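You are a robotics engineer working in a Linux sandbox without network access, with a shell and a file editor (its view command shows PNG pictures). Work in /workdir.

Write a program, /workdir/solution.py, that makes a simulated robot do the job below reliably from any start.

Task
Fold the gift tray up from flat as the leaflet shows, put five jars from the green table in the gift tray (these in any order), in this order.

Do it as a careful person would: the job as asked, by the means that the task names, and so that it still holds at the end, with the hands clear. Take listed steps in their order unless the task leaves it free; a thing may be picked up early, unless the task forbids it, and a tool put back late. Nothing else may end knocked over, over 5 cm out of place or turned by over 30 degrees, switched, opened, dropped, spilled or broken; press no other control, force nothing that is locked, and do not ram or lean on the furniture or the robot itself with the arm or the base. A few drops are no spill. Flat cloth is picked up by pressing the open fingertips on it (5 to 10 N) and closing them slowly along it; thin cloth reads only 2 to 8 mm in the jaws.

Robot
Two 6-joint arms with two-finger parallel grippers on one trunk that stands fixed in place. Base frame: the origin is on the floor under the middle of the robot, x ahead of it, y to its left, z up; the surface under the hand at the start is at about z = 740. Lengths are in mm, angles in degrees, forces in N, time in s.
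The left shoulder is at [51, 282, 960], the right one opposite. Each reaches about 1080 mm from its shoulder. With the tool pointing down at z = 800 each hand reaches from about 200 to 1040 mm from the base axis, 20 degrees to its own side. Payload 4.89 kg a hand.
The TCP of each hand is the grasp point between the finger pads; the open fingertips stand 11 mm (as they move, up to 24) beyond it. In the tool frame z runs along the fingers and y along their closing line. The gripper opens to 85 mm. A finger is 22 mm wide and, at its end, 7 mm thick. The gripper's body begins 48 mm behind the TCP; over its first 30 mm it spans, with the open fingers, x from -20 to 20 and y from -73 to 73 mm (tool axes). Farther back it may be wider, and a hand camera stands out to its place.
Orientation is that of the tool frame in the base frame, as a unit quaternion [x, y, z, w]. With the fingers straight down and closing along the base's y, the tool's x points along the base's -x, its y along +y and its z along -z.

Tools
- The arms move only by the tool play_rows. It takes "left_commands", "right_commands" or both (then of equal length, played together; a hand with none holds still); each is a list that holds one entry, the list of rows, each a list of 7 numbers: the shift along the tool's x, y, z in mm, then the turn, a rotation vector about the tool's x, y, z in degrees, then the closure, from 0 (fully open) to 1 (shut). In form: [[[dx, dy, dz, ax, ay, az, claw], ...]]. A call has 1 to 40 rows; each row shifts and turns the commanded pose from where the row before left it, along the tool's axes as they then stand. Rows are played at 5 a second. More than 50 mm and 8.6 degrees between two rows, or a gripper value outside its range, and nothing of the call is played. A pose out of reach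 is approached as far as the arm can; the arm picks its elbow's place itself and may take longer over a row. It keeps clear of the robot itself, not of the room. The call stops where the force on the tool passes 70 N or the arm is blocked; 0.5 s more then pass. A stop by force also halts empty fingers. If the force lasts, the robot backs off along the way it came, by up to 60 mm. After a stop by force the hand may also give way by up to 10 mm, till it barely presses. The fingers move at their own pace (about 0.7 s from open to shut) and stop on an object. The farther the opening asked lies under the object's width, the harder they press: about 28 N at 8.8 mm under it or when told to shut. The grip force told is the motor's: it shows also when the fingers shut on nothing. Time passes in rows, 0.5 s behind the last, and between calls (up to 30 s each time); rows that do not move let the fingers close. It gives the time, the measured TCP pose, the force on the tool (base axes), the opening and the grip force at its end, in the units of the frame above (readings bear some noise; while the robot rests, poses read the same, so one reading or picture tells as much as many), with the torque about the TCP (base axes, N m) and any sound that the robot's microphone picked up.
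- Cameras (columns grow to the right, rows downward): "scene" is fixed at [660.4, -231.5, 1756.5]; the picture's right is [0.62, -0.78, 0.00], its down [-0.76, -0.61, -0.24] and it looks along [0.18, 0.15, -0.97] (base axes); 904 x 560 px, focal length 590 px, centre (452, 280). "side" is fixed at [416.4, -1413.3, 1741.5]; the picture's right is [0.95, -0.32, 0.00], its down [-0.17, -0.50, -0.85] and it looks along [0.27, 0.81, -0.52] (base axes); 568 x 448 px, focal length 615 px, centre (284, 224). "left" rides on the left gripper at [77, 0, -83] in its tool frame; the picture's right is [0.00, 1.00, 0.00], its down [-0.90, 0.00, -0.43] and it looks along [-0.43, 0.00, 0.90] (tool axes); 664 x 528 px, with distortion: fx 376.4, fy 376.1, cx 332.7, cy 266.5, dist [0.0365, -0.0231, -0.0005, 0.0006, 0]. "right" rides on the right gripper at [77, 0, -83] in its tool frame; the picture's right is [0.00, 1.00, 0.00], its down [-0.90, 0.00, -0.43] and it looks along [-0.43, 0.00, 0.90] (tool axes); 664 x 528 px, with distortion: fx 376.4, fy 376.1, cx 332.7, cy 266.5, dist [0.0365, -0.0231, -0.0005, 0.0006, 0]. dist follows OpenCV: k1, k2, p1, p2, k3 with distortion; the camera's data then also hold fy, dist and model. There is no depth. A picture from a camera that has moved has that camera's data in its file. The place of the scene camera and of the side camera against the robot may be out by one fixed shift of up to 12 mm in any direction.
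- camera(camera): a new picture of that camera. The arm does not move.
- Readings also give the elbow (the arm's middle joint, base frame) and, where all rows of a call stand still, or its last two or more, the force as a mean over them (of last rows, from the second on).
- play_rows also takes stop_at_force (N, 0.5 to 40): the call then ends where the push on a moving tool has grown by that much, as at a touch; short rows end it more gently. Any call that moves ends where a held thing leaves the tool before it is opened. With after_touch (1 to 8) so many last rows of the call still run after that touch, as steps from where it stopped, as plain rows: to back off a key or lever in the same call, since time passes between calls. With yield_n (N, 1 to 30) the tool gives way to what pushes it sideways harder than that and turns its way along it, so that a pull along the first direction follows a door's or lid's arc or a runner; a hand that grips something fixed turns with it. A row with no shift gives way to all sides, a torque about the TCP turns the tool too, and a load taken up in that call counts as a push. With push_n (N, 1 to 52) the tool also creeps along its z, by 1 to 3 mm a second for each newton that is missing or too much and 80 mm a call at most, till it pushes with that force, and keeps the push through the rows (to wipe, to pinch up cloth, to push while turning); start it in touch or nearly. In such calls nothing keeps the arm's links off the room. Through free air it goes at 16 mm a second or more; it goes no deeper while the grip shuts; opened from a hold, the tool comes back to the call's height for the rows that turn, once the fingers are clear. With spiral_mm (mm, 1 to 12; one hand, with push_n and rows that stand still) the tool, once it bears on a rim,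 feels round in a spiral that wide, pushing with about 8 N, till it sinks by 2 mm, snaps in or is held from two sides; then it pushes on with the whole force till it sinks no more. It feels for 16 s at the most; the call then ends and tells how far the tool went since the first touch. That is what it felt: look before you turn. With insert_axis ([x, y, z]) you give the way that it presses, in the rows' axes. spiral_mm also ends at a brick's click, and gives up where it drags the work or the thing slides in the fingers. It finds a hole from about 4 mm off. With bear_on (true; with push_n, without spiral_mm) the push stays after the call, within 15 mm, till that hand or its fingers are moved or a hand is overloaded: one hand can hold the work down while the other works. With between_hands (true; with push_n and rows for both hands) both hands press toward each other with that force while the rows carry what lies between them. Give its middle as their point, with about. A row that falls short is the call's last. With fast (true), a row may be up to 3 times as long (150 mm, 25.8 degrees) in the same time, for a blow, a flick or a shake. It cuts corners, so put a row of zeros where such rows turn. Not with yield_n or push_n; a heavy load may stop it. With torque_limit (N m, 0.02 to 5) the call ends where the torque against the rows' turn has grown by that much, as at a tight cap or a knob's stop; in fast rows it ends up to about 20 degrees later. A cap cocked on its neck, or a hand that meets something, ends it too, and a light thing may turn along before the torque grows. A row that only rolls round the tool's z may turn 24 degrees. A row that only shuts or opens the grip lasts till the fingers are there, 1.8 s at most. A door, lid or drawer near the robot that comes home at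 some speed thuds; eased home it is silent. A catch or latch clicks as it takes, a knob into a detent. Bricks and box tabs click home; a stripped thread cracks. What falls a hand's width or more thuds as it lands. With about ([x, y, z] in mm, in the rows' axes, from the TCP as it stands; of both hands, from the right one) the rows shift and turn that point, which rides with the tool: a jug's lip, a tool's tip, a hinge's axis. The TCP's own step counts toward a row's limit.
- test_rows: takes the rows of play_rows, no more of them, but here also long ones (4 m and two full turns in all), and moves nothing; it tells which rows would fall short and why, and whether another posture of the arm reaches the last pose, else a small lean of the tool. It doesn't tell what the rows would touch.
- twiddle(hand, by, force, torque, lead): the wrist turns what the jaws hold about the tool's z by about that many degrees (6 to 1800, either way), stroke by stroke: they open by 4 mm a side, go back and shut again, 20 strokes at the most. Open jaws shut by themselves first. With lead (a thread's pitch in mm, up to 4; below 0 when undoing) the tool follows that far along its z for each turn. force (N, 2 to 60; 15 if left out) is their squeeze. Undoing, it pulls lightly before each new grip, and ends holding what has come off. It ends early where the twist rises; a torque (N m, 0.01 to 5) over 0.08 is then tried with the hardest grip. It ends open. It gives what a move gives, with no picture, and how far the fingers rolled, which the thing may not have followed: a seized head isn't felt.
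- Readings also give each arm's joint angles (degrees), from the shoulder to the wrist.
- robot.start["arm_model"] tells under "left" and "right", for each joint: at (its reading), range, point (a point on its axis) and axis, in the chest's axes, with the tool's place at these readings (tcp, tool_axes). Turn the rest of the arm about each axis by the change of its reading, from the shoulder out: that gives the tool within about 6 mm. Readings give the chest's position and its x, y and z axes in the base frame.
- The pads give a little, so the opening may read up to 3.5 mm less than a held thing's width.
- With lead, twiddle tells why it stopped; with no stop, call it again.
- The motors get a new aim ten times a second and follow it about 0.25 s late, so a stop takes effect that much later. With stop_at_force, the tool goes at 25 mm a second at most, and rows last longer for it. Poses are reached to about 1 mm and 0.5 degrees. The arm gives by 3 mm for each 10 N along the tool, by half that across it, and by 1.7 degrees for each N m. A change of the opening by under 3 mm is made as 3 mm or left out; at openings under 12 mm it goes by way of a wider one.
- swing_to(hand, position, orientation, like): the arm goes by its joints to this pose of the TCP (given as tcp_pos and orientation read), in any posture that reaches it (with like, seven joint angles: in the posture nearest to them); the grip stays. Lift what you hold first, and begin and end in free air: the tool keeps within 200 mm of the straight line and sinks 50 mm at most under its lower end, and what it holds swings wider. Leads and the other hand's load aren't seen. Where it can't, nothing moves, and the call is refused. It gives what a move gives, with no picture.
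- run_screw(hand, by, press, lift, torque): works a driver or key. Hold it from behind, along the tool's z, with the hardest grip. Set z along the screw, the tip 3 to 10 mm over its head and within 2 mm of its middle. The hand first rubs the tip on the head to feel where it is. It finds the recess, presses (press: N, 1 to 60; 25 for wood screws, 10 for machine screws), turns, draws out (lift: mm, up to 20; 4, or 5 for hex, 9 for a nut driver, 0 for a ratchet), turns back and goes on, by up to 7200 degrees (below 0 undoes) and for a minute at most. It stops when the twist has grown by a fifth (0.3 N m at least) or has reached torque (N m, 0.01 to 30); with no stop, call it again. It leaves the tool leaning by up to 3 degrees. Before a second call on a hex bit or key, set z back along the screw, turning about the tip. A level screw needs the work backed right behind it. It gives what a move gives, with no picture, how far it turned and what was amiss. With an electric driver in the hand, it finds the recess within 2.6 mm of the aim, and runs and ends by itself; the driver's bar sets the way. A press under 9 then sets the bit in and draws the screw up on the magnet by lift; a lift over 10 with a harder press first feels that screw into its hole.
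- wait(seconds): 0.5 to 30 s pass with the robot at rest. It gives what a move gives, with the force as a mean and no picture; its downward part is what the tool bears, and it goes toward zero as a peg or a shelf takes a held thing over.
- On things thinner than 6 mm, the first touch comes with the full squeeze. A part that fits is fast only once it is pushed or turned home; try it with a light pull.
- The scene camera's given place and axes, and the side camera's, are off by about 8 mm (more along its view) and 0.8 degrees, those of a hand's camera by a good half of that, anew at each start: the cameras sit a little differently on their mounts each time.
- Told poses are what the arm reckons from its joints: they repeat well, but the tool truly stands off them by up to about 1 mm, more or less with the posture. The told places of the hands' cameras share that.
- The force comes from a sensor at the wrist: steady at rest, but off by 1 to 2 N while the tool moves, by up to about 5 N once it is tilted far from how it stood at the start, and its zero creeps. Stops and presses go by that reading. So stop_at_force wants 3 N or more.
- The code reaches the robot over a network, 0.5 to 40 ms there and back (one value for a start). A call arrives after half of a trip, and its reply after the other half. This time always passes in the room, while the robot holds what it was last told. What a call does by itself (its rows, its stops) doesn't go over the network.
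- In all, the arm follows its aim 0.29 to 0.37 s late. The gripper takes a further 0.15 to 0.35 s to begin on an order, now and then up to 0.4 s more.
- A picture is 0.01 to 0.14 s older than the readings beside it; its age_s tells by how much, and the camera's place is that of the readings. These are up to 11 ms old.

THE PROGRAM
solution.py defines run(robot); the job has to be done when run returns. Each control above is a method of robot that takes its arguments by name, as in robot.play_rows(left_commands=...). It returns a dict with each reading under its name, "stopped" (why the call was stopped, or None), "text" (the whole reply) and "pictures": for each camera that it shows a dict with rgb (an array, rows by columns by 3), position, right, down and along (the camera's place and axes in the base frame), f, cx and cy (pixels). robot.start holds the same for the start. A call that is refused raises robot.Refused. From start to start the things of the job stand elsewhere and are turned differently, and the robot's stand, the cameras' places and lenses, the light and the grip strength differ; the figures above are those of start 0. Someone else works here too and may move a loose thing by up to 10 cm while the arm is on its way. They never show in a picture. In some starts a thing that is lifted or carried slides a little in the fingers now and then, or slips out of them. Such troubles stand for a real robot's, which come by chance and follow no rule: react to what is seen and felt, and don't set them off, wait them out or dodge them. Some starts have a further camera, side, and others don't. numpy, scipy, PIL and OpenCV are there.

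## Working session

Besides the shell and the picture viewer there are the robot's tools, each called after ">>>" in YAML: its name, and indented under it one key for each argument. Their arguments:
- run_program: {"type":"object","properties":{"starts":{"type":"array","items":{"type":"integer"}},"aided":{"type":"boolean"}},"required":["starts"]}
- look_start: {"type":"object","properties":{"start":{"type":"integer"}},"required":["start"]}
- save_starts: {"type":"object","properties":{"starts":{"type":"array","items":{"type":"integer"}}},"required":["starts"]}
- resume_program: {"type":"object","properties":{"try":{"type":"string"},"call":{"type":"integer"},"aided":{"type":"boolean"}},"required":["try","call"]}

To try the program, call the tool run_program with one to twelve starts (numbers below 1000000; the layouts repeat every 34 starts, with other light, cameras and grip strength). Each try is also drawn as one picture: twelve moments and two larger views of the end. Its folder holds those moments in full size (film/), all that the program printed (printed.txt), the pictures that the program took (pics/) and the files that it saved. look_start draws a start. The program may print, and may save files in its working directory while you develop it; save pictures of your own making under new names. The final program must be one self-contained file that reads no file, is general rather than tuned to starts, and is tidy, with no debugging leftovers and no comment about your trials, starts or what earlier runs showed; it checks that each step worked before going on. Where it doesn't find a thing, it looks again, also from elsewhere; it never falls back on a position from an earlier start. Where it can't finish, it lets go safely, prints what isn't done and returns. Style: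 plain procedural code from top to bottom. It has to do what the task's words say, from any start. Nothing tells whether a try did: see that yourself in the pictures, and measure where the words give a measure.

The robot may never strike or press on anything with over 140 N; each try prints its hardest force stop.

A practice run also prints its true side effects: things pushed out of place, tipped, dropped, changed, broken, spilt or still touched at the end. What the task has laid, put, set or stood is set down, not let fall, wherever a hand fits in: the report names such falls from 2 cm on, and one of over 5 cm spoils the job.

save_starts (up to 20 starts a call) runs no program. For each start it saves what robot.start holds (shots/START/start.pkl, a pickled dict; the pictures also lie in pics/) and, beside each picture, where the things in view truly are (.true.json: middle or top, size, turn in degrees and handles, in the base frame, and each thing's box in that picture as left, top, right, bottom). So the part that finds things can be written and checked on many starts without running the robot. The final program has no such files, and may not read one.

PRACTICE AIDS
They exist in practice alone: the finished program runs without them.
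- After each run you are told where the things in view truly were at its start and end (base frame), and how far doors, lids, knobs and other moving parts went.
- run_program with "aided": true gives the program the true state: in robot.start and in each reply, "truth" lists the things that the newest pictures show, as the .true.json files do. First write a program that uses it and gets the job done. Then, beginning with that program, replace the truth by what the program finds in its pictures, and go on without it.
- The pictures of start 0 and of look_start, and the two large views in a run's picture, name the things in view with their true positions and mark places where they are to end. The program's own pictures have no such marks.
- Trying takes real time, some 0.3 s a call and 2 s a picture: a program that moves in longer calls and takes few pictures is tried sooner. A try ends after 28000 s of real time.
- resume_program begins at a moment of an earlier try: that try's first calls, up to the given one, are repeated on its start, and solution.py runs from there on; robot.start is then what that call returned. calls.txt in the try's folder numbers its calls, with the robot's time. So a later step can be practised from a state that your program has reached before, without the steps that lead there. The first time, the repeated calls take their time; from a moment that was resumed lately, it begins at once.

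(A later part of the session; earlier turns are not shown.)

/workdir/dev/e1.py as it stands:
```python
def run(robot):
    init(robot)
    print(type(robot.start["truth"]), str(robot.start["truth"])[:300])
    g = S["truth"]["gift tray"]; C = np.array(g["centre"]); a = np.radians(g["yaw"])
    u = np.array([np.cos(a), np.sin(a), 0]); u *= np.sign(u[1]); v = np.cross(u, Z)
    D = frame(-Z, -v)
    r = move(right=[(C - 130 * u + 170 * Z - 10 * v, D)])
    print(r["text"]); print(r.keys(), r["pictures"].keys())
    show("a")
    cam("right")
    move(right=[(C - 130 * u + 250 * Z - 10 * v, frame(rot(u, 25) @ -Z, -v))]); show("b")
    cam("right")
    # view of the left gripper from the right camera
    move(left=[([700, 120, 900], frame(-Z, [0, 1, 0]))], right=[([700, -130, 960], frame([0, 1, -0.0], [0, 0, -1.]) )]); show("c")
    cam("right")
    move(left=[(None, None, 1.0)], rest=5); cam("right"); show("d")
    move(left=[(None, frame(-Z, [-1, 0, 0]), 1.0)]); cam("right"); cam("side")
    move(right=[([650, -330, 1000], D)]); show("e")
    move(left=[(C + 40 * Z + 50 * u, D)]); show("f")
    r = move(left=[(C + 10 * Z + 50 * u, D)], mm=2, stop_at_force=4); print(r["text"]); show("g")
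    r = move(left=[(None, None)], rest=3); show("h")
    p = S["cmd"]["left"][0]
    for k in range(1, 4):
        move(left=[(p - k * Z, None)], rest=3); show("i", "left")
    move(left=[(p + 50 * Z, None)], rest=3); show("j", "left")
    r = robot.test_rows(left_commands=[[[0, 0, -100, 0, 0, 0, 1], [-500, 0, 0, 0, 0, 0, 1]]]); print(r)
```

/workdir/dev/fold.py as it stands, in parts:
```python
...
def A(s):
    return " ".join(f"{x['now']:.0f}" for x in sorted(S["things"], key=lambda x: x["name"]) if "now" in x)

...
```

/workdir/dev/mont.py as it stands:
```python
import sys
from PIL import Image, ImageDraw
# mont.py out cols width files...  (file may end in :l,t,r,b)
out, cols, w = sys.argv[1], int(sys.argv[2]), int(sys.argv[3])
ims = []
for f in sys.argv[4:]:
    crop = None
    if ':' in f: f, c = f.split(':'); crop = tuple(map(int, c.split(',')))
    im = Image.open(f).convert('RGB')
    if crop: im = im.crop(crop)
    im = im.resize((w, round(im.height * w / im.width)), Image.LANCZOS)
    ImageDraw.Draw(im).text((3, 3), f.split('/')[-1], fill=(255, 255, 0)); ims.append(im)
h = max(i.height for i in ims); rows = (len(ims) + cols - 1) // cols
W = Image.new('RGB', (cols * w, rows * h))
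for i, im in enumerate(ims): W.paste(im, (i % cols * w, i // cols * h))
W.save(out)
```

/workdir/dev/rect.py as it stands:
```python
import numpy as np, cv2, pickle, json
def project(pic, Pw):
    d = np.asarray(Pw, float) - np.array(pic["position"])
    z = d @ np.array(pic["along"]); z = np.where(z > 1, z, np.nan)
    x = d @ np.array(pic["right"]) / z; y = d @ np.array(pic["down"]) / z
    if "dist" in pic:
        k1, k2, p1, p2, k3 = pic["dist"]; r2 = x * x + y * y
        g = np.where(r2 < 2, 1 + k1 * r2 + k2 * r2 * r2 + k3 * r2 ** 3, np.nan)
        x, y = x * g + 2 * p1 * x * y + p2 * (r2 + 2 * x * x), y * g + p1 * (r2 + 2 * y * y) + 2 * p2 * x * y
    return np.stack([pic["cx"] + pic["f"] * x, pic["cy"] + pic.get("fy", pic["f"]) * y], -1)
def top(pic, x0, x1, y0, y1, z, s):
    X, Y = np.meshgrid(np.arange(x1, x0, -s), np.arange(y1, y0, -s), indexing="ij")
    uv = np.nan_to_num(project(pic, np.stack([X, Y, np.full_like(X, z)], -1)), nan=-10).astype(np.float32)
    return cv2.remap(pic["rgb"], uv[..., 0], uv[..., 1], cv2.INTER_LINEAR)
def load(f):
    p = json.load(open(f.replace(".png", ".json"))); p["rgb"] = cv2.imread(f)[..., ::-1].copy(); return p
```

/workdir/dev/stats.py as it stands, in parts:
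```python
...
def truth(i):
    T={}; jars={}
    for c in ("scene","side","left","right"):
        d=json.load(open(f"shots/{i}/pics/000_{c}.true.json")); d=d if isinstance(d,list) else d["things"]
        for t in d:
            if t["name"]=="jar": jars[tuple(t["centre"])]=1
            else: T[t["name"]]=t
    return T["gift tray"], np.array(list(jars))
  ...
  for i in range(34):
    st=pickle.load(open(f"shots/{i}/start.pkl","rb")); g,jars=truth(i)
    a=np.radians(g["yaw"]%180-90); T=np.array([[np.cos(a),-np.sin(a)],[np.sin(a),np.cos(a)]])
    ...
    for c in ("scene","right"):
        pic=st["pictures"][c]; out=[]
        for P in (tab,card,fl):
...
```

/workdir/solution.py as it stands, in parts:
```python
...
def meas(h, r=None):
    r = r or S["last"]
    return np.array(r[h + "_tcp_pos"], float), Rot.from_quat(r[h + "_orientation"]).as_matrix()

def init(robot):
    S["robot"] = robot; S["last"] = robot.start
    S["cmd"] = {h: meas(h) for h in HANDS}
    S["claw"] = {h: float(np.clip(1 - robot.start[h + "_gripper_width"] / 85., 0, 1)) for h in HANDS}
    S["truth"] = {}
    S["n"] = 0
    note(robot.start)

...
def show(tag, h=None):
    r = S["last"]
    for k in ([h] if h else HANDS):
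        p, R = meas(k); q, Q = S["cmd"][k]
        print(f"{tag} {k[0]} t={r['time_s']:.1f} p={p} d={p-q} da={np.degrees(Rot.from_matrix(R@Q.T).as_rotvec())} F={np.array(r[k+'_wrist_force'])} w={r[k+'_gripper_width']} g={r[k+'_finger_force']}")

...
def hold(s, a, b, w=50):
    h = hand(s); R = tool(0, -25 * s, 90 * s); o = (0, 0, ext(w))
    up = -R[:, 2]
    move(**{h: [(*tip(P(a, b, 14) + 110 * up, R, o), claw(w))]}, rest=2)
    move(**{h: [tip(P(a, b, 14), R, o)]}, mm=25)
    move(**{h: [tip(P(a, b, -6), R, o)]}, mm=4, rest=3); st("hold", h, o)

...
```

View /workdir/v/a.png

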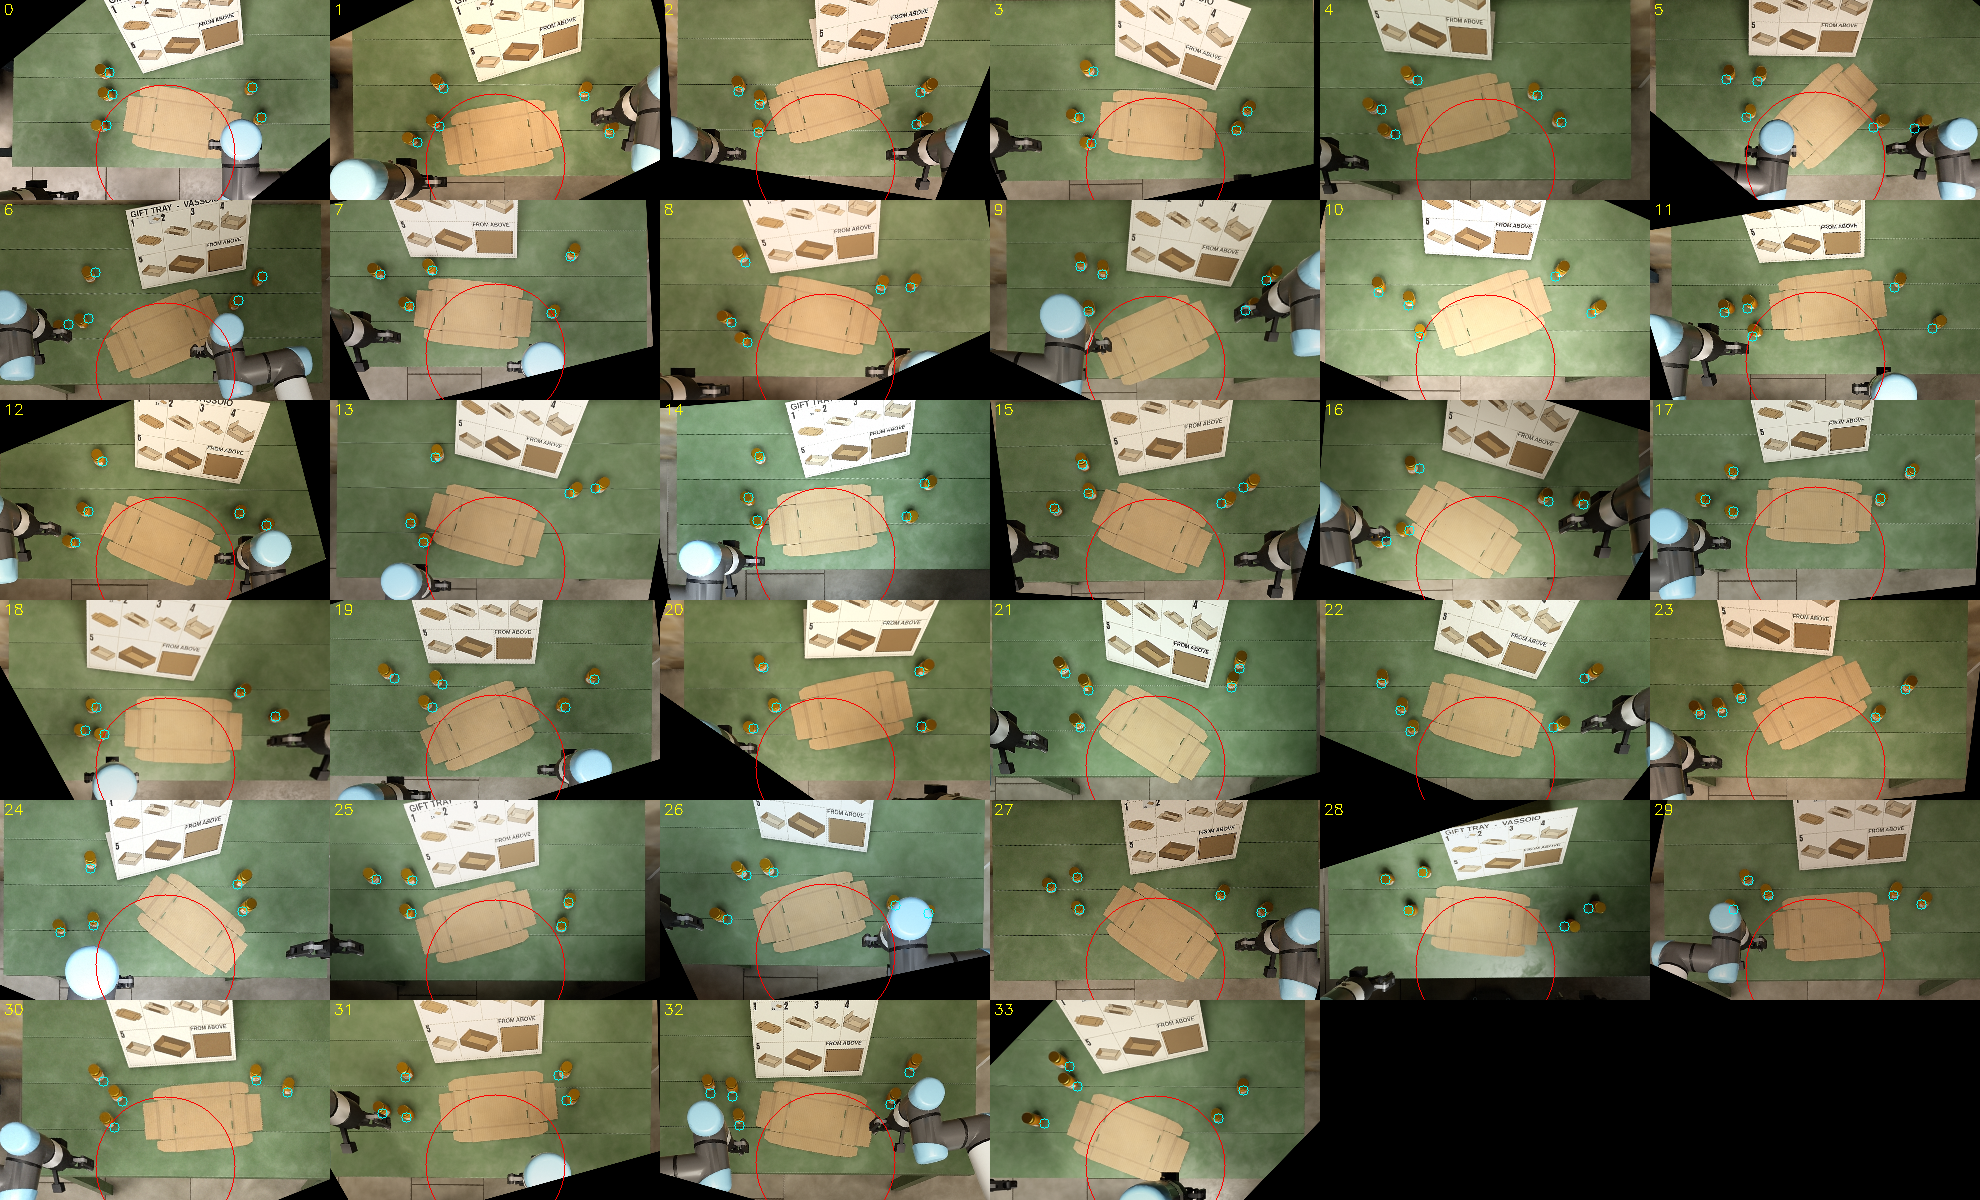

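```bash
cd /workdir; cat > dev/outline.py <<'E'
import sys; sys.path.insert(0,'dev')
from stats import *
ims=[]
for i in (18,12):
    st=pickle.load(open(f"shots/{i}/start.pkl","rb")); g,jars=truth(i); pic=st["pictures"]["right"]
    a=np.radians(g["yaw"]%180-90); T=np.array([[np.cos(a),-np.sin(a)],[np.sin(a),np.cos(a)]])
    s=0.33; A,B=np.meshgrid(np.arange(150,-150,-s),np.arange(0,-250,-s),indexing="ij")
    Pw=np.dstack([np.dstack([A,B])@T.T+g["centre"][:2],np.full(A.shape,742.)])
    uv=np.nan_to_num(project(pic,Pw),nan=-9).astype(np.float32); im=cv2.remap(pic["rgb"],uv[...,0],uv[...,1],cv2.INTER_CUBIC)
    for k in range(-140,141,20):
        r=int((150-k)/s); cv2.line(im,(0,r),(14,r),(0,0,255)); cv2.putText(im,str(k),(16,r+4),0,.4,(0,0,255)); im[r,::6]=(0,0,255)
    for k in range(20,250,20):
        c=int(k/s); cv2.putText(im,str(k),(c-10,12),0,.4,(0,0,255)); im[::6,c]=(0,0,255)
    ims.append(im)
cv2.imwrite("v/a.png",np.hstack(ims)[...,::-1])
E
python3 dev/outline.py; python3 dev/mont.py v/b.png 4 400 shots/9/pics/000_right.png:160,260,280,380 shots/1/pics/000_right.png:180,160,300,280 shots/18/pics/000_right.png:120,240,240,360 runs/015_start14/film/11_216s.png:0,0,120,120
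```

```text
(no output)
```

View /workdir/v/a.png

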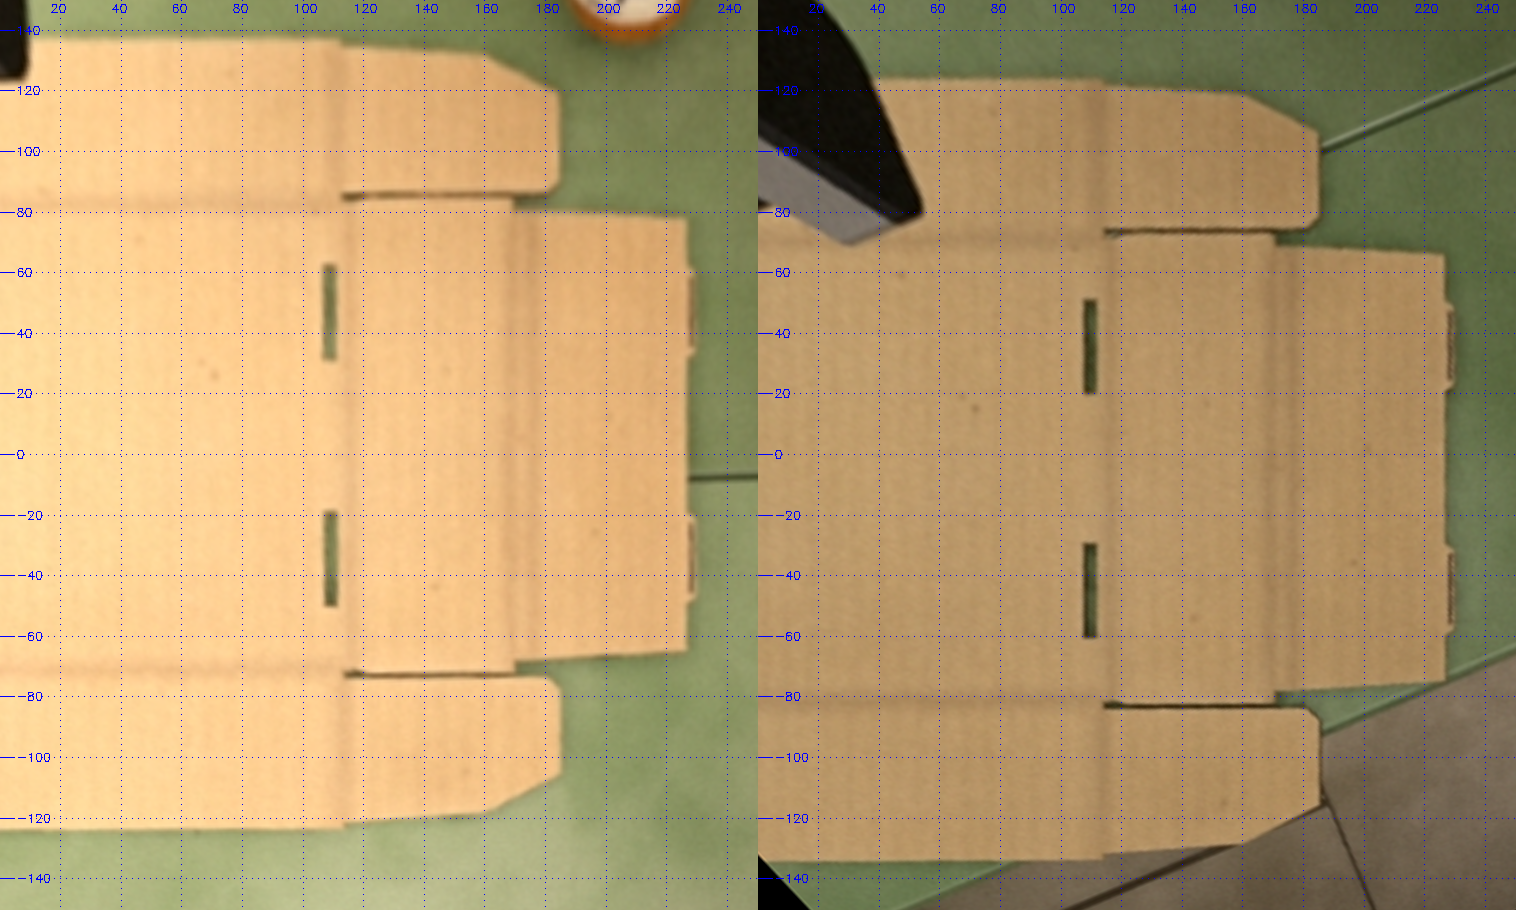

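View /workdir/v/b.png

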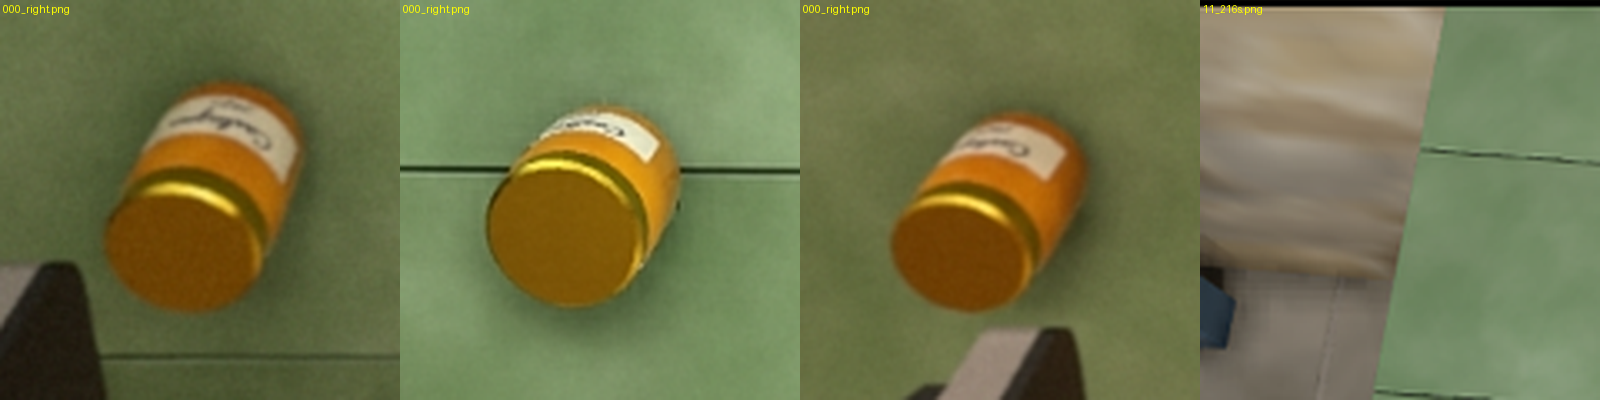

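```bash
cd /workdir
cat > mk <<'E'
#!/bin/bash
cd /workdir
if [ -z "$1" ]; then cp dev/main.py solution.py; elif [ "$1" = d ]; then cat dev/main.py dev/debug.py > solution.py; else cat dev/main.py dev/debug.py dev/$1.py > solution.py; fi
python3 -m py_compile solution.py
E
chmod +x mk
cat > dev/main.py <<'E'
"""Fold the gift tray up from its flat blank, then stand the five jars in it.

Card that lies flat offers no hold.  So each wall is brought over the table's edge and
raised from below while the other hand presses the base down.

Lengths are in mm and angles in degrees; z is the height over the table.  On the tray,
a runs across it, away from the robot, and b runs along it, to the left.
A pose is (position of the TCP, axes of the tool, opening of the gripper).
"""
import itertools
import re
from types import SimpleNamespace

import cv2
import numpy as np
from scipy.optimize import minimize
from scipy.spatial.transform import Rotation

X, Y, Z = np.eye(3)
LEFT, RIGHT = 1, -1
NEAR, FAR = -1, 1
HANDS = {LEFT: "left", RIGHT: "right"}
TRIES = 3

# The robot
TABLE_HEIGHT = 740          # first guess; it is corrected by touch
OPEN, SHUT = 85, 0
CLEAR = 150                 # height at which a hand travels
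TOUCH = 5                   # N

# The blank: its thickness, its creases and the outlines of its panels
CARD = 3
WALL_CREASE, EAR_CREASE, END_CREASE = 76.5, 114.8, 118.3
WALL_HEIGHT = 53.5
EAR = ((2.5, 0), (51.5, 0), (48, 46), (35.5, 71.5), (2.5, 71.5))
OUTER_WALL = ((0, -78), (0, 78), (53, 78), (53, -78))
INNER_WALL = ((53, -74.5), (53, 74.5), (110.5, 71), (110.5, -71))

# Angles at which its creases rest; only FLAT and SQUARE are exact
FLAT, SQUARE = 0, 90
WALL_UP, EAR_OUT, END_UP = 80, -12, 45

# How far the tray's middle lies behind the table's edge
OVER_EDGE, ON_TABLE = 45, 125

# The jars, and their places (a, b) in the tray in the order of filling
JARS = 5
JAR_RADIUS, JAR_HEIGHT, GRIP_HEIGHT = 22, 58, 48
PLACES = ((37, 63), (37, -63), (0, 0), (-37, 63), (-37, -63))


class Trouble(Exception):
    """The job cannot be carried on."""


# ---------------------------------------------------------------- geometry

def turn(axis, angle):
    return Rotation.from_rotvec(axis * np.radians(angle)).as_matrix()


def tool(heading=0, lean=0, roll=0, spin=0):
    """Tool axes: fingers down, tipped ahead by lean and to the left by roll, camera behind."""
    return turn(Z, heading) @ turn(X, roll) @ turn(Y, -lean) @ turn(Z, spin) @ turn(Y, 180)


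def tip_length(opening):
    """How far the fingertips stand beyond the TCP; they swing on links of 57 mm."""
    return np.sqrt(57 ** 2 - (opening / 2 - 5.5) ** 2) - 32.6


def tips(point, axes, opening=SHUT, toward=(0, 0, 0)):
    """The pose that puts the fingertips at point: their middle, or their foremost corner."""
    x, y, _ = np.clip(4 * axes.T @ toward, -1, 1)
    return point - axes @ (11 * x, (opening / 2 + 7) * y, tip_length(opening)), axes, opening


def shifted(pose, by=0, opening=None):
    return pose[0] + by, pose[1], pose[2] if opening is None else opening


def raised(pose, height=CLEAR):
    return shifted(pose, Z * max(0, height - pose[0][2]))


def middle(thing):
    return np.array([thing["x"], thing["y"], thing["z"]])


def placed(tray, pose):
    """A pose given on the tray, in the robot's axes."""
    axes = turn(Z, tray["yaw"])
    return middle(tray) + axes @ pose[0], axes @ pose[1], pose[2]


def between(tray, goal):
    """The tray's places on its straight way to goal."""
    span = max(np.linalg.norm(middle(goal) - middle(tray)) / 10, abs(goal["yaw"] - tray["yaw"]) / 3)
    return [{**tray, **{key: tray[key] + part * (goal[key] - tray[key]) for key in ("x", "y", "yaw")}}
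            for part in np.linspace(0, 1, int(span) + 2)]


def distance(point, other):
    return np.linalg.norm((point - other)[..., :2], axis=-1)


def tray_shapes(tray):
    """The corners of each panel, with the creases at the angles that tray holds."""
    shapes = [[(a * WALL_CREASE, b * END_CREASE, 0) for a in (-1, 1) for b in (-1, 1)]]
    for side in (NEAR, FAR):
        wall = turn(Y, -side * tray["wall", side])
        up, inward = wall @ X * side, wall @ Z
        feet = {end: side * WALL_CREASE * X + end * EAR_CREASE * Y for end in HANDS}
        shapes.append([foot + height * up for foot in feet.values() for height in (0, WALL_HEIGHT)])
        for end, foot in feet.items():
            angle = np.radians(tray["ear", side, end])
            along = end * np.cos(angle) * Y + np.sin(angle) * inward
            shapes.append([foot + height * up + length * along for height, length in EAR])
    for end in HANDS:
        up = turn(X, end * tray["end", end]) @ Y * end
        for panel in (OUTER_WALL,) if tray["end", end] == SQUARE else (OUTER_WALL, INNER_WALL):
            shapes.append([end * END_CREASE * Y + height * up + a * X for height, a in panel])
    axes = turn(Z, tray["yaw"])
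    return [np.array(shape) @ axes.T + middle(tray) + CARD * Z for shape in shapes]


def jar_shapes(jar):
    around = np.radians(np.arange(0, 360, 15))
    ring = np.column_stack([np.cos(around), np.sin(around), 0 * around])
    rings = ((JAR_RADIUS, 2), (JAR_RADIUS, JAR_HEIGHT - 14), (JAR_RADIUS - 2, JAR_HEIGHT))
    return [np.vstack([radius * ring + height * Z for radius, height in rings]) + middle(jar)]


def finger_shapes(pose):
    position, axes, opening = pose
    inner, tip = opening / 2, tip_length(opening)
    sections = ((14, inner - 3, inner + 11, tip + 3), (16, inner - 3, inner + 20, tip - 36),
                (23, inner - 12, 76, -50), (23, 0, 76, -62))
    return [np.array([(side * x, finger * y, z) for x, y0, y1, z in pair
                      for side in (-1, 1) for y in (y0, y1)]) @ axes.T + position
            for finger in (-1, 1) for pair in zip(sections, sections[1:])]


# ---------------------------------------------------------------- moving

def measured(w, hand):
    name = HANDS[hand]
    return (np.array(w.reply[name + "_tcp_pos"]) - w.table * Z,
            Rotation.from_quat(w.reply[name + "_orientation"]).as_matrix(),
            w.reply[name + "_gripper_width"])


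def force(w, hand):
    return np.array(w.reply[HANDS[hand] + "_wrist_force"])


def catch_up(w):
    """After a stop, the next rows start from where the hands stand."""
    for hand in HANDS:
        w.aim[hand] = shifted(measured(w, hand), opening=w.aim[hand][2])


def subdivided(pose, way, step):
    poses = []
    for end in way:
        shift, spin = end[0] - pose[0], Rotation.from_matrix(pose[1].T @ end[1]).as_rotvec()
        count = int(max(np.linalg.norm(shift) / step, np.degrees(np.linalg.norm(spin)) / 8)) + 1
        poses += [(pose[0] + part * shift, pose[1] @ Rotation.from_rotvec(part * spin).as_matrix(), end[2])
                  for part in np.arange(1, count + 1) / count]
        pose = end
    return poses


def rows(pose, poses):
    return [[float(value) for value in (*(axes.T @ (end[0] - position)),
                                        *Rotation.from_matrix(axes.T @ end[1]).as_rotvec(degrees=True),
                                        np.clip(1 - end[2] / OPEN, 0, 1))]
            for (position, axes, _), end in zip([pose] + poses, poses)]


def move(w, ways, step=40, rest=0, **options):
    """Take hands through their poses; a hand without any keeps to its goal, and so to its press.

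    Returns False where a touch that was asked for, or the loss of a jar, ended the move.
    """
    w.goal.update({hand: way[-1] for hand, way in ways.items()})
    paths = {hand: subdivided(w.aim[hand], ways.get(hand, [w.goal[hand]]), step) for hand in HANDS}
    count = max(len(path) for path in paths.values()) + rest
    paths = {hand: path + path[-1:] * (count - len(path)) for hand, path in paths.items()}
    for first in range(0, count, 40):
        part = {hand: path[first:first + 40] for hand, path in paths.items()}
        w.reply = w.robot.play_rows(left_commands=[rows(w.aim[LEFT], part[LEFT])],
                                    right_commands=[rows(w.aim[RIGHT], part[RIGHT])], **options)
        w.heard += str(w.reply.get("heard", ""))
        stopped = w.reply["stopped"]
        if not stopped:
            w.aim = {hand: poses[-1] for hand, poses in part.items()}
            continue
        row = re.search(r"row (\d+)", stopped)
        reached = min(first + (int(row.group(1)) if row else 1), count) - 1
        w.aim = {hand: path[reached] for hand, path in paths.items()}
        catch_up(w)
        if "left the tool" in stopped and not w.carrier:
            # card that slides off the fingers is no reason to stop
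            return move(w, {hand: paths[hand][reached:] for hand in ways}, step, **options)
        w.goal.update({hand: w.aim[hand] for hand in ways})
        if "left the tool" in stopped or "stop_at_force" in options:
            return False
        raise Trouble("a hand was stopped: " + stopped)
    return True


def travel(w, ends):
    """Move hands to their poses by way of a clear height."""
    for _ in range(TRIES):
        move(w, {hand: [raised(w.goal[hand]), raised(end), end] for hand, end in ends.items()}, rest=2)
        astray = [hand for hand, end in ends.items() if np.linalg.norm(measured(w, hand)[0] - end[0]) > 5]
        if not astray:
            return
        w.aim.update({hand: shifted(measured(w, hand), opening=ends[hand][2]) for hand in astray})
    raise Trouble("a hand cannot reach its place")


def feel(w, ends):
    """Move hands slowly to their poses; True if they touched something on the way."""
    return not move(w, {hand: [end] for hand, end in ends.items()}, step=5, stop_at_force=TOUCH)


def grip(w, hand, opening):
    """Open or shut a hand where it stands; returns the opening that it comes to."""
    move(w, {hand: [shifted(w.goal[hand], opening=opening)]}, rest=3)
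    return measured(w, hand)[2]


def parked(hand):
    """Out of the other hand's way, with the camera on its own half of the table."""
    return np.array([620., 340 * hand, 390]), tool(lean=20), OPEN


def park(w, *hands):
    ends = {hand: parked(hand) for hand in hands if distance(w.goal[hand][0], parked(hand)[0]) > 1}
    if ends:
        travel(w, ends)


# ---------------------------------------------------------------- seeing

def project(view, points):
    seen = (points - view.eye) @ view.axes.T
    return seen[:, :2] / np.maximum(seen[:, 2:], 1) * view.focal + view.centre


def silhouette(view, shapes):
    mask = np.zeros(view.size, np.uint8)
    for shape in shapes:
        pixels = np.clip(project(view, shape), -9000, 9000)
        cv2.fillConvexPoly(mask, cv2.convexHull(np.round(16 * pixels).astype(np.int32)), 1, shift=4)
    return mask


def grown(mask, pixels):
    disc = cv2.getStructuringElement(cv2.MORPH_ELLIPSE, (2 * pixels + 1,) * 2)
    return cv2.dilate(mask.astype(np.uint8), disc) > 0


def ground(view, height=0):
    """For each pixel, the point at this height that it shows."""
    return view.eye + view.rays * (height - view.eye[2]) / np.minimum(view.rays[..., 2:], -1e-3)


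def look(w, hand=None):
    """Take a picture with a hand's camera, or else with the scene camera, and sort its pixels."""
    name = HANDS.get(hand, "scene")
    picture = w.robot.camera(camera=name)["pictures"][name]
    view = SimpleNamespace(
        eye=np.array(picture["position"]) - w.table * Z,
        axes=np.array([picture["right"], picture["down"], picture["along"]]),
        focal=np.array([picture["f"], picture.get("fy", picture["f"])]),
        centre=np.array([picture["cx"], picture["cy"]]),
        size=picture["rgb"].shape[:2])
    lens = np.column_stack([np.diag([*view.focal, 1])[:, :2], [*view.centre, 1]])
    rgb = cv2.undistort(picture["rgb"], lens, np.array(picture.get("dist", np.zeros(5)), float))
    pixels = np.dstack(np.indices(view.size)[::-1])
    view.rays = np.dstack([(pixels - view.centre) / view.focal, np.ones(view.size)]) @ view.axes
    view.usable = np.ones(view.size, bool)
    if hand:
        pose = measured(w, hand)
        view.eye += pose[1] @ w.camera_error[hand]
        view.usable = ~grown(silhouette(view, finger_shapes(pose)), 10)
    view.spots = ground(view)
    view.usable &= distance(view.spots, view.eye) < 1000
    if w.edge:
        view.usable &= (view.spots - middle(w.edge)) @ turn(Z, w.edge["yaw"]) @ X > 8

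    # Colours count as differences from the table's green, which takes out the light's tint.
    shade = np.log(cv2.GaussianBlur(rgb.astype(np.float32), (0, 0), 0.8) + 8)
    red, blue = shade[..., 0] - shade[..., 1], shade[..., 2] - shade[..., 1]
    table = view.usable & (red < 0.05) & (red + blue < -0.28)
    if table.any():
        red, blue = red - np.median(red[table]), blue - np.median(blue[table])
    view.green = view.usable & (red < 0.12)
    view.amber = view.usable & ~view.green & (blue < -0.75)
    view.pale = view.usable & ~view.green & (blue > 0.2)
    rest = view.usable & ~view.green & ~view.amber
    view.tray_like = cv2.GaussianBlur(view.usable - 2.0 * view.green - 0.6 * view.pale, (0, 0), 1.2)
    view.jar_like = cv2.GaussianBlur(1.0 * view.amber - view.green - 0.2 * rest, (0, 0), 1.2)
    return view


def match(view, likeness, shapes):
    mask = silhouette(view, shapes)
    return cv2.mean(likeness, mask)[0] * cv2.countNonZero(mask)


def fitted(view, likeness, shapes_of, thing, steps):
    """The thing with the values named in steps adjusted so that its silhouette matches best."""
    def changed(by):
        return {**thing, **{key: thing[key] + step * count for (key, step), count in zip(steps.items(), by)}}

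    best = np.zeros(len(steps))
    for size in (4, 1.5, -1):
        simplex = best + size * np.eye(len(steps) + 1, len(steps), -1)
        best = minimize(lambda by: by @ by / 4 - match(view, likeness, shapes_of(changed(by))), best,
                        method="Nelder-Mead",
                        options={"initial_simplex": simplex, "xatol": 0.1, "fatol": 2, "maxfev": 500}).x
    return changed(best)


def tray_fits(view, tray):
    """Whether the tray is well in view at this place, with card inside its outline and table outside."""
    inside = silhouette(view, tray_shapes(tray)) > 0
    rim = inside & grown(~inside, 10) & view.usable
    ring = grown(inside, 10) & ~inside & view.usable
    return ((inside & view.usable).sum() > 0.4 * inside.sum() and ring.sum() > 2000
            and view.green[rim].mean() < 0.15 and view.green[ring].mean() > 0.75)


def tray_in(view, tray, **more):
    """The tray as this view shows it, sought from its last place and then all over; or None."""
    steps = {"x": 2, "y": 2, "yaw": 0.6, **more}
    steps.update({key: 2 for key, angle in tray.items() if isinstance(key, tuple) and angle not in (FLAT, SQUARE)})
    found = fitted(view, view.tray_like, tray_shapes, tray, steps)
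    if not tray_fits(view, found):
        guesses = [{**tray, "x": tray["x"] + x, "y": tray["y"] + y, "yaw": yaw} for x, y, yaw in
                   itertools.product(range(-150, 151, 50), range(-200, 201, 50), range(-80, 81, 20))]
        guess = max(guesses, key=lambda guess: match(view, view.tray_like, tray_shapes(guess)))
        guess = fitted(view, view.tray_like, tray_shapes, guess, {"x": 8, "y": 8, "yaw": 3})
        found = fitted(view, view.tray_like, tray_shapes, guess, steps)
    return found if tray_fits(view, found) else None


def jars_in(view):
    """The feet of the jars that this view shows."""
    jars = []
    amber = view.amber.astype(np.uint8)
    spots = ground(view, 0.75 * JAR_HEIGHT)
    scale = (spots - view.eye) @ view.axes[2] / view.focal[0]
    for _ in range(4 * JARS):
        depth = cv2.distanceTransform(amber, cv2.DIST_L2, 3) * scale * (distance(spots, view.eye) < 900)
        row, column = np.unravel_index(depth.argmax(), view.size)
        if depth[row, column] < JAR_RADIUS / 2:
            break
        guess = {"x": spots[row, column, 0], "y": spots[row, column, 1], "z": 0}
        jar = fitted(view, view.jar_like, jar_shapes, guess, {"x": 2, "y": 2})
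        inside = silhouette(view, jar_shapes(jar)) > 0
        if amber[inside].sum() > 0.45 * inside.sum() and view.green[inside].mean() < 0.15:
            jars.append(middle(jar))
        amber[inside | (distance(spots, middle(guess)) < JAR_RADIUS / 2)] = 0
    return jars


def edge_in(view):
    """The near edge of the green table, as its place ahead of the robot and its slant; or None."""
    spots = view.spots[~grown(~view.green, 2)]
    strips = [(y, spots[np.abs(spots[:, 1] - y) < 5, 0]) for y in range(-240, 241, 10)]
    front = np.array([(y, np.partition(xs, 10)[10] - 3) for y, xs in strips if len(xs) > 200])
    if len(front) < 20:
        return None
    lines = [np.polyfit(*front[[i, j]].T, 1) for i, j in itertools.combinations(range(0, len(front), 3), 2)]
    near = max((np.abs(np.polyval(line, front[:, 0]) - front[:, 1]) < 2 for line in lines), key=np.sum)
    slope, x = np.polyfit(*front[near].T, 1)
    if near.sum() < 15 or x < view.spots[0, view.size[1] // 2, 0] + 15:
        return None
    return {"x": x, "y": 0, "z": 0, "yaw": -np.degrees(np.arctan(slope))}
E
cat > dev/vt.py <<'E'
import sys,time; sys.path.insert(0,'dev')
from stats import truth, pickle
from main import *
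np.set_printoptions(precision=1, suppress=True, linewidth=200)
class R:
    def __init__(s,st): s.start=st
    def camera(s,camera): return s.start
def flat(x,y,yaw):
    t={"x":x,"y":y,"z":0,"yaw":yaw}
    for s in (-1,1):
        t["wall",s]=0; t["end",s]=0
        for e in (-1,1): t["ear",s,e]=0
    return t
def paint(v,rgb,shapes=()):
    im=rgb.copy(); im[~v.usable]//=3; im[v.green]=im[v.green]//2+np.uint8([0,90,0]); im[v.amber]=(255,0,0); im[v.pale]=im[v.pale]//2+np.uint8([0,0,120])
    for s in shapes:
        c,_=cv2.findContours(silhouette(v,s),cv2.RETR_LIST,cv2.CHAIN_APPROX_NONE); cv2.drawContours(im,c,-1,(255,255,255),1)
    return im
if __name__=="__main__":
  ims=[]
  for i in map(int,sys.argv[2:]) if sys.argv[2:] else range(34):
    st=pickle.load(open(f"shots/{i}/start.pkl","rb")); g,jars=truth(i)
    w=SimpleNamespace(robot=R(st),reply=st,table=740,edge=None,camera_error={1:np.zeros(3),-1:np.zeros(3)})
    h={"s":None,"l":1,"r":-1}[sys.argv[1]]
    t0=time.time(); v=look(w,h); t=tray_in(v,flat(780,0,0)); t1=time.time(); J=jars_in(v)
    e=None if t is None else np.array([t["x"]-g["centre"][0],t["y"]-g["centre"][1],t["yaw"]-(g["yaw"]%180-90)])
    print(i,e,len(J),[int(distance(jars,j).min()) for j in J],"%.1f %.1f"%(t1-t0,time.time()-t1))
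    ims.append(cv2.resize(paint(v,st["pictures"][HANDS.get(h,"scene")]["rgb"],([tray_shapes(t)] if t else [])+[jar_shapes(dict(x=j[0],y=j[1],z=0)) for j in J]),(330,250) if len(sys.argv)==2 else (664,500),interpolation=cv2.INTER_AREA))
  n=6 if len(sys.argv)==2 else 3
  ims+=[ims[0]*0]*(-len(ims)%n)
  cv2.imwrite("v/a.png",np.vstack([np.hstack(ims[k:k+n]) for k in range(0,len(ims),n)])[...,::-1])
E
nproc; python3 dev/vt.py s
```

```text
2
0 [-5.2 16.  -0.7] 5 [14, 16, 15, 11, 11] 0.3 0.4
1 [13.  11.4  0.6] 5 [20, 21, 19, 23, 19] 0.2 0.3
2 [ 14.7 -10.4  -0.2] 5 [18, 19, 20, 19, 21] 0.2 0.3
3 [ 1.3 11.   0.5] 5 [12, 10, 13, 12, 15] 0.2 0.3
4 [ 2.  20.5  0. ] 5 [16, 26, 19, 29, 27] 0.2 0.3
5 None 5 [22, 28, 28, 24, 22] 0.9 0.3
6 [-17.5  22.   -0.2] 4 [25, 27, 27, 28] 0.2 0.3
7 [ 0.5 -0.5  0.5] 5 [4, 6, 1, 3, 3] 0.2 0.3
8 [12.4  1.6  0.5] 5 [16, 17, 19, 16, 23] 0.2 0.3
9 None 4 [9, 8, 7, 11] 0.8 0.3
10 [ 16.9 -10.1  -0.6] 5 [19, 19, 19, 19, 21] 0.2 0.3
11 [ 19.4 -17.   -0.2] 5 [26, 27, 26, 25, 26] 0.2 0.3
12 [-1.7 10.  -0.1] 5 [13, 9, 12, 9, 10] 0.2 0.3
13 [  4.2 -12.   -0.7] 5 [13, 14, 13, 12, 14] 0.2 0.3
14 [-10.   -6.1  -0.1] 5 [10, 12, 10, 11, 9] 0.2 0.3
15 [ -2.8 -16.1   0.9] 5 [19, 12, 11, 21, 9] 0.2 0.3
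16 [ 2.7 24.1  1.6] 4 [23, 29, 30, 28] 0.2 0.3
17 [-9.6  4.8  0. ] 5 [9, 10, 12, 9, 10] 0.2 0.3
18 [-2.9 16.6  0.4] 5 [21, 20, 20, 9, 10] 0.2 0.3
19 [ 8.7 19.9 -0.9] 5 [24, 18, 28, 22, 18] 0.2 0.3
20 [-0.4  6.8 -0.4] 5 [12, 9, 11, 6, 8] 0.2 0.3
21 [13.7  3.4 -0.4] 5 [15, 15, 14, 14, 15] 0.2 0.3
22 [ 10.  -10.6  -0.2] 4 [13, 15, 15, 19] 0.2 0.3
23 [10.5  1.8 -0.5] 5 [9, 17, 16, 17, 11] 0.2 0.3
24 [10.5 -1.6 -0.1] 5 [15, 15, 17, 10, 11] 0.2 0.3
25 [-2.5  5.  -0.9] 5 [2, 2, 8, 11, 8] 0.2 0.3
26 [ 5.6 16.7 -1.3] 3 [25, 21, 19] 0.2 0.3
27 [ 1.8 -1.4  0.6] 5 [2, 4, 2, 5, 7] 0.2 0.3
28 [  4.3 -20.6   1.1] 5 [14, 15, 22, 17, 23] 0.2 0.3
29 [1.7 1.6 1.1] 4 [6, 8, 5, 9] 0.2 0.3
30 [12.7 12.2 -0.2] 4 [27, 14, 16, 27] 0.2 0.3
31 [  6.8 -15.7  -0.3] 5 [18, 20, 14, 15, 17] 0.2 0.3
32 [25.6  0.6 -0.6] 5 [29, 31, 30, 23, 25] 0.2 0.3
33 None 5 [13, 11, 25, 27, 26] 0.8 0.3
```

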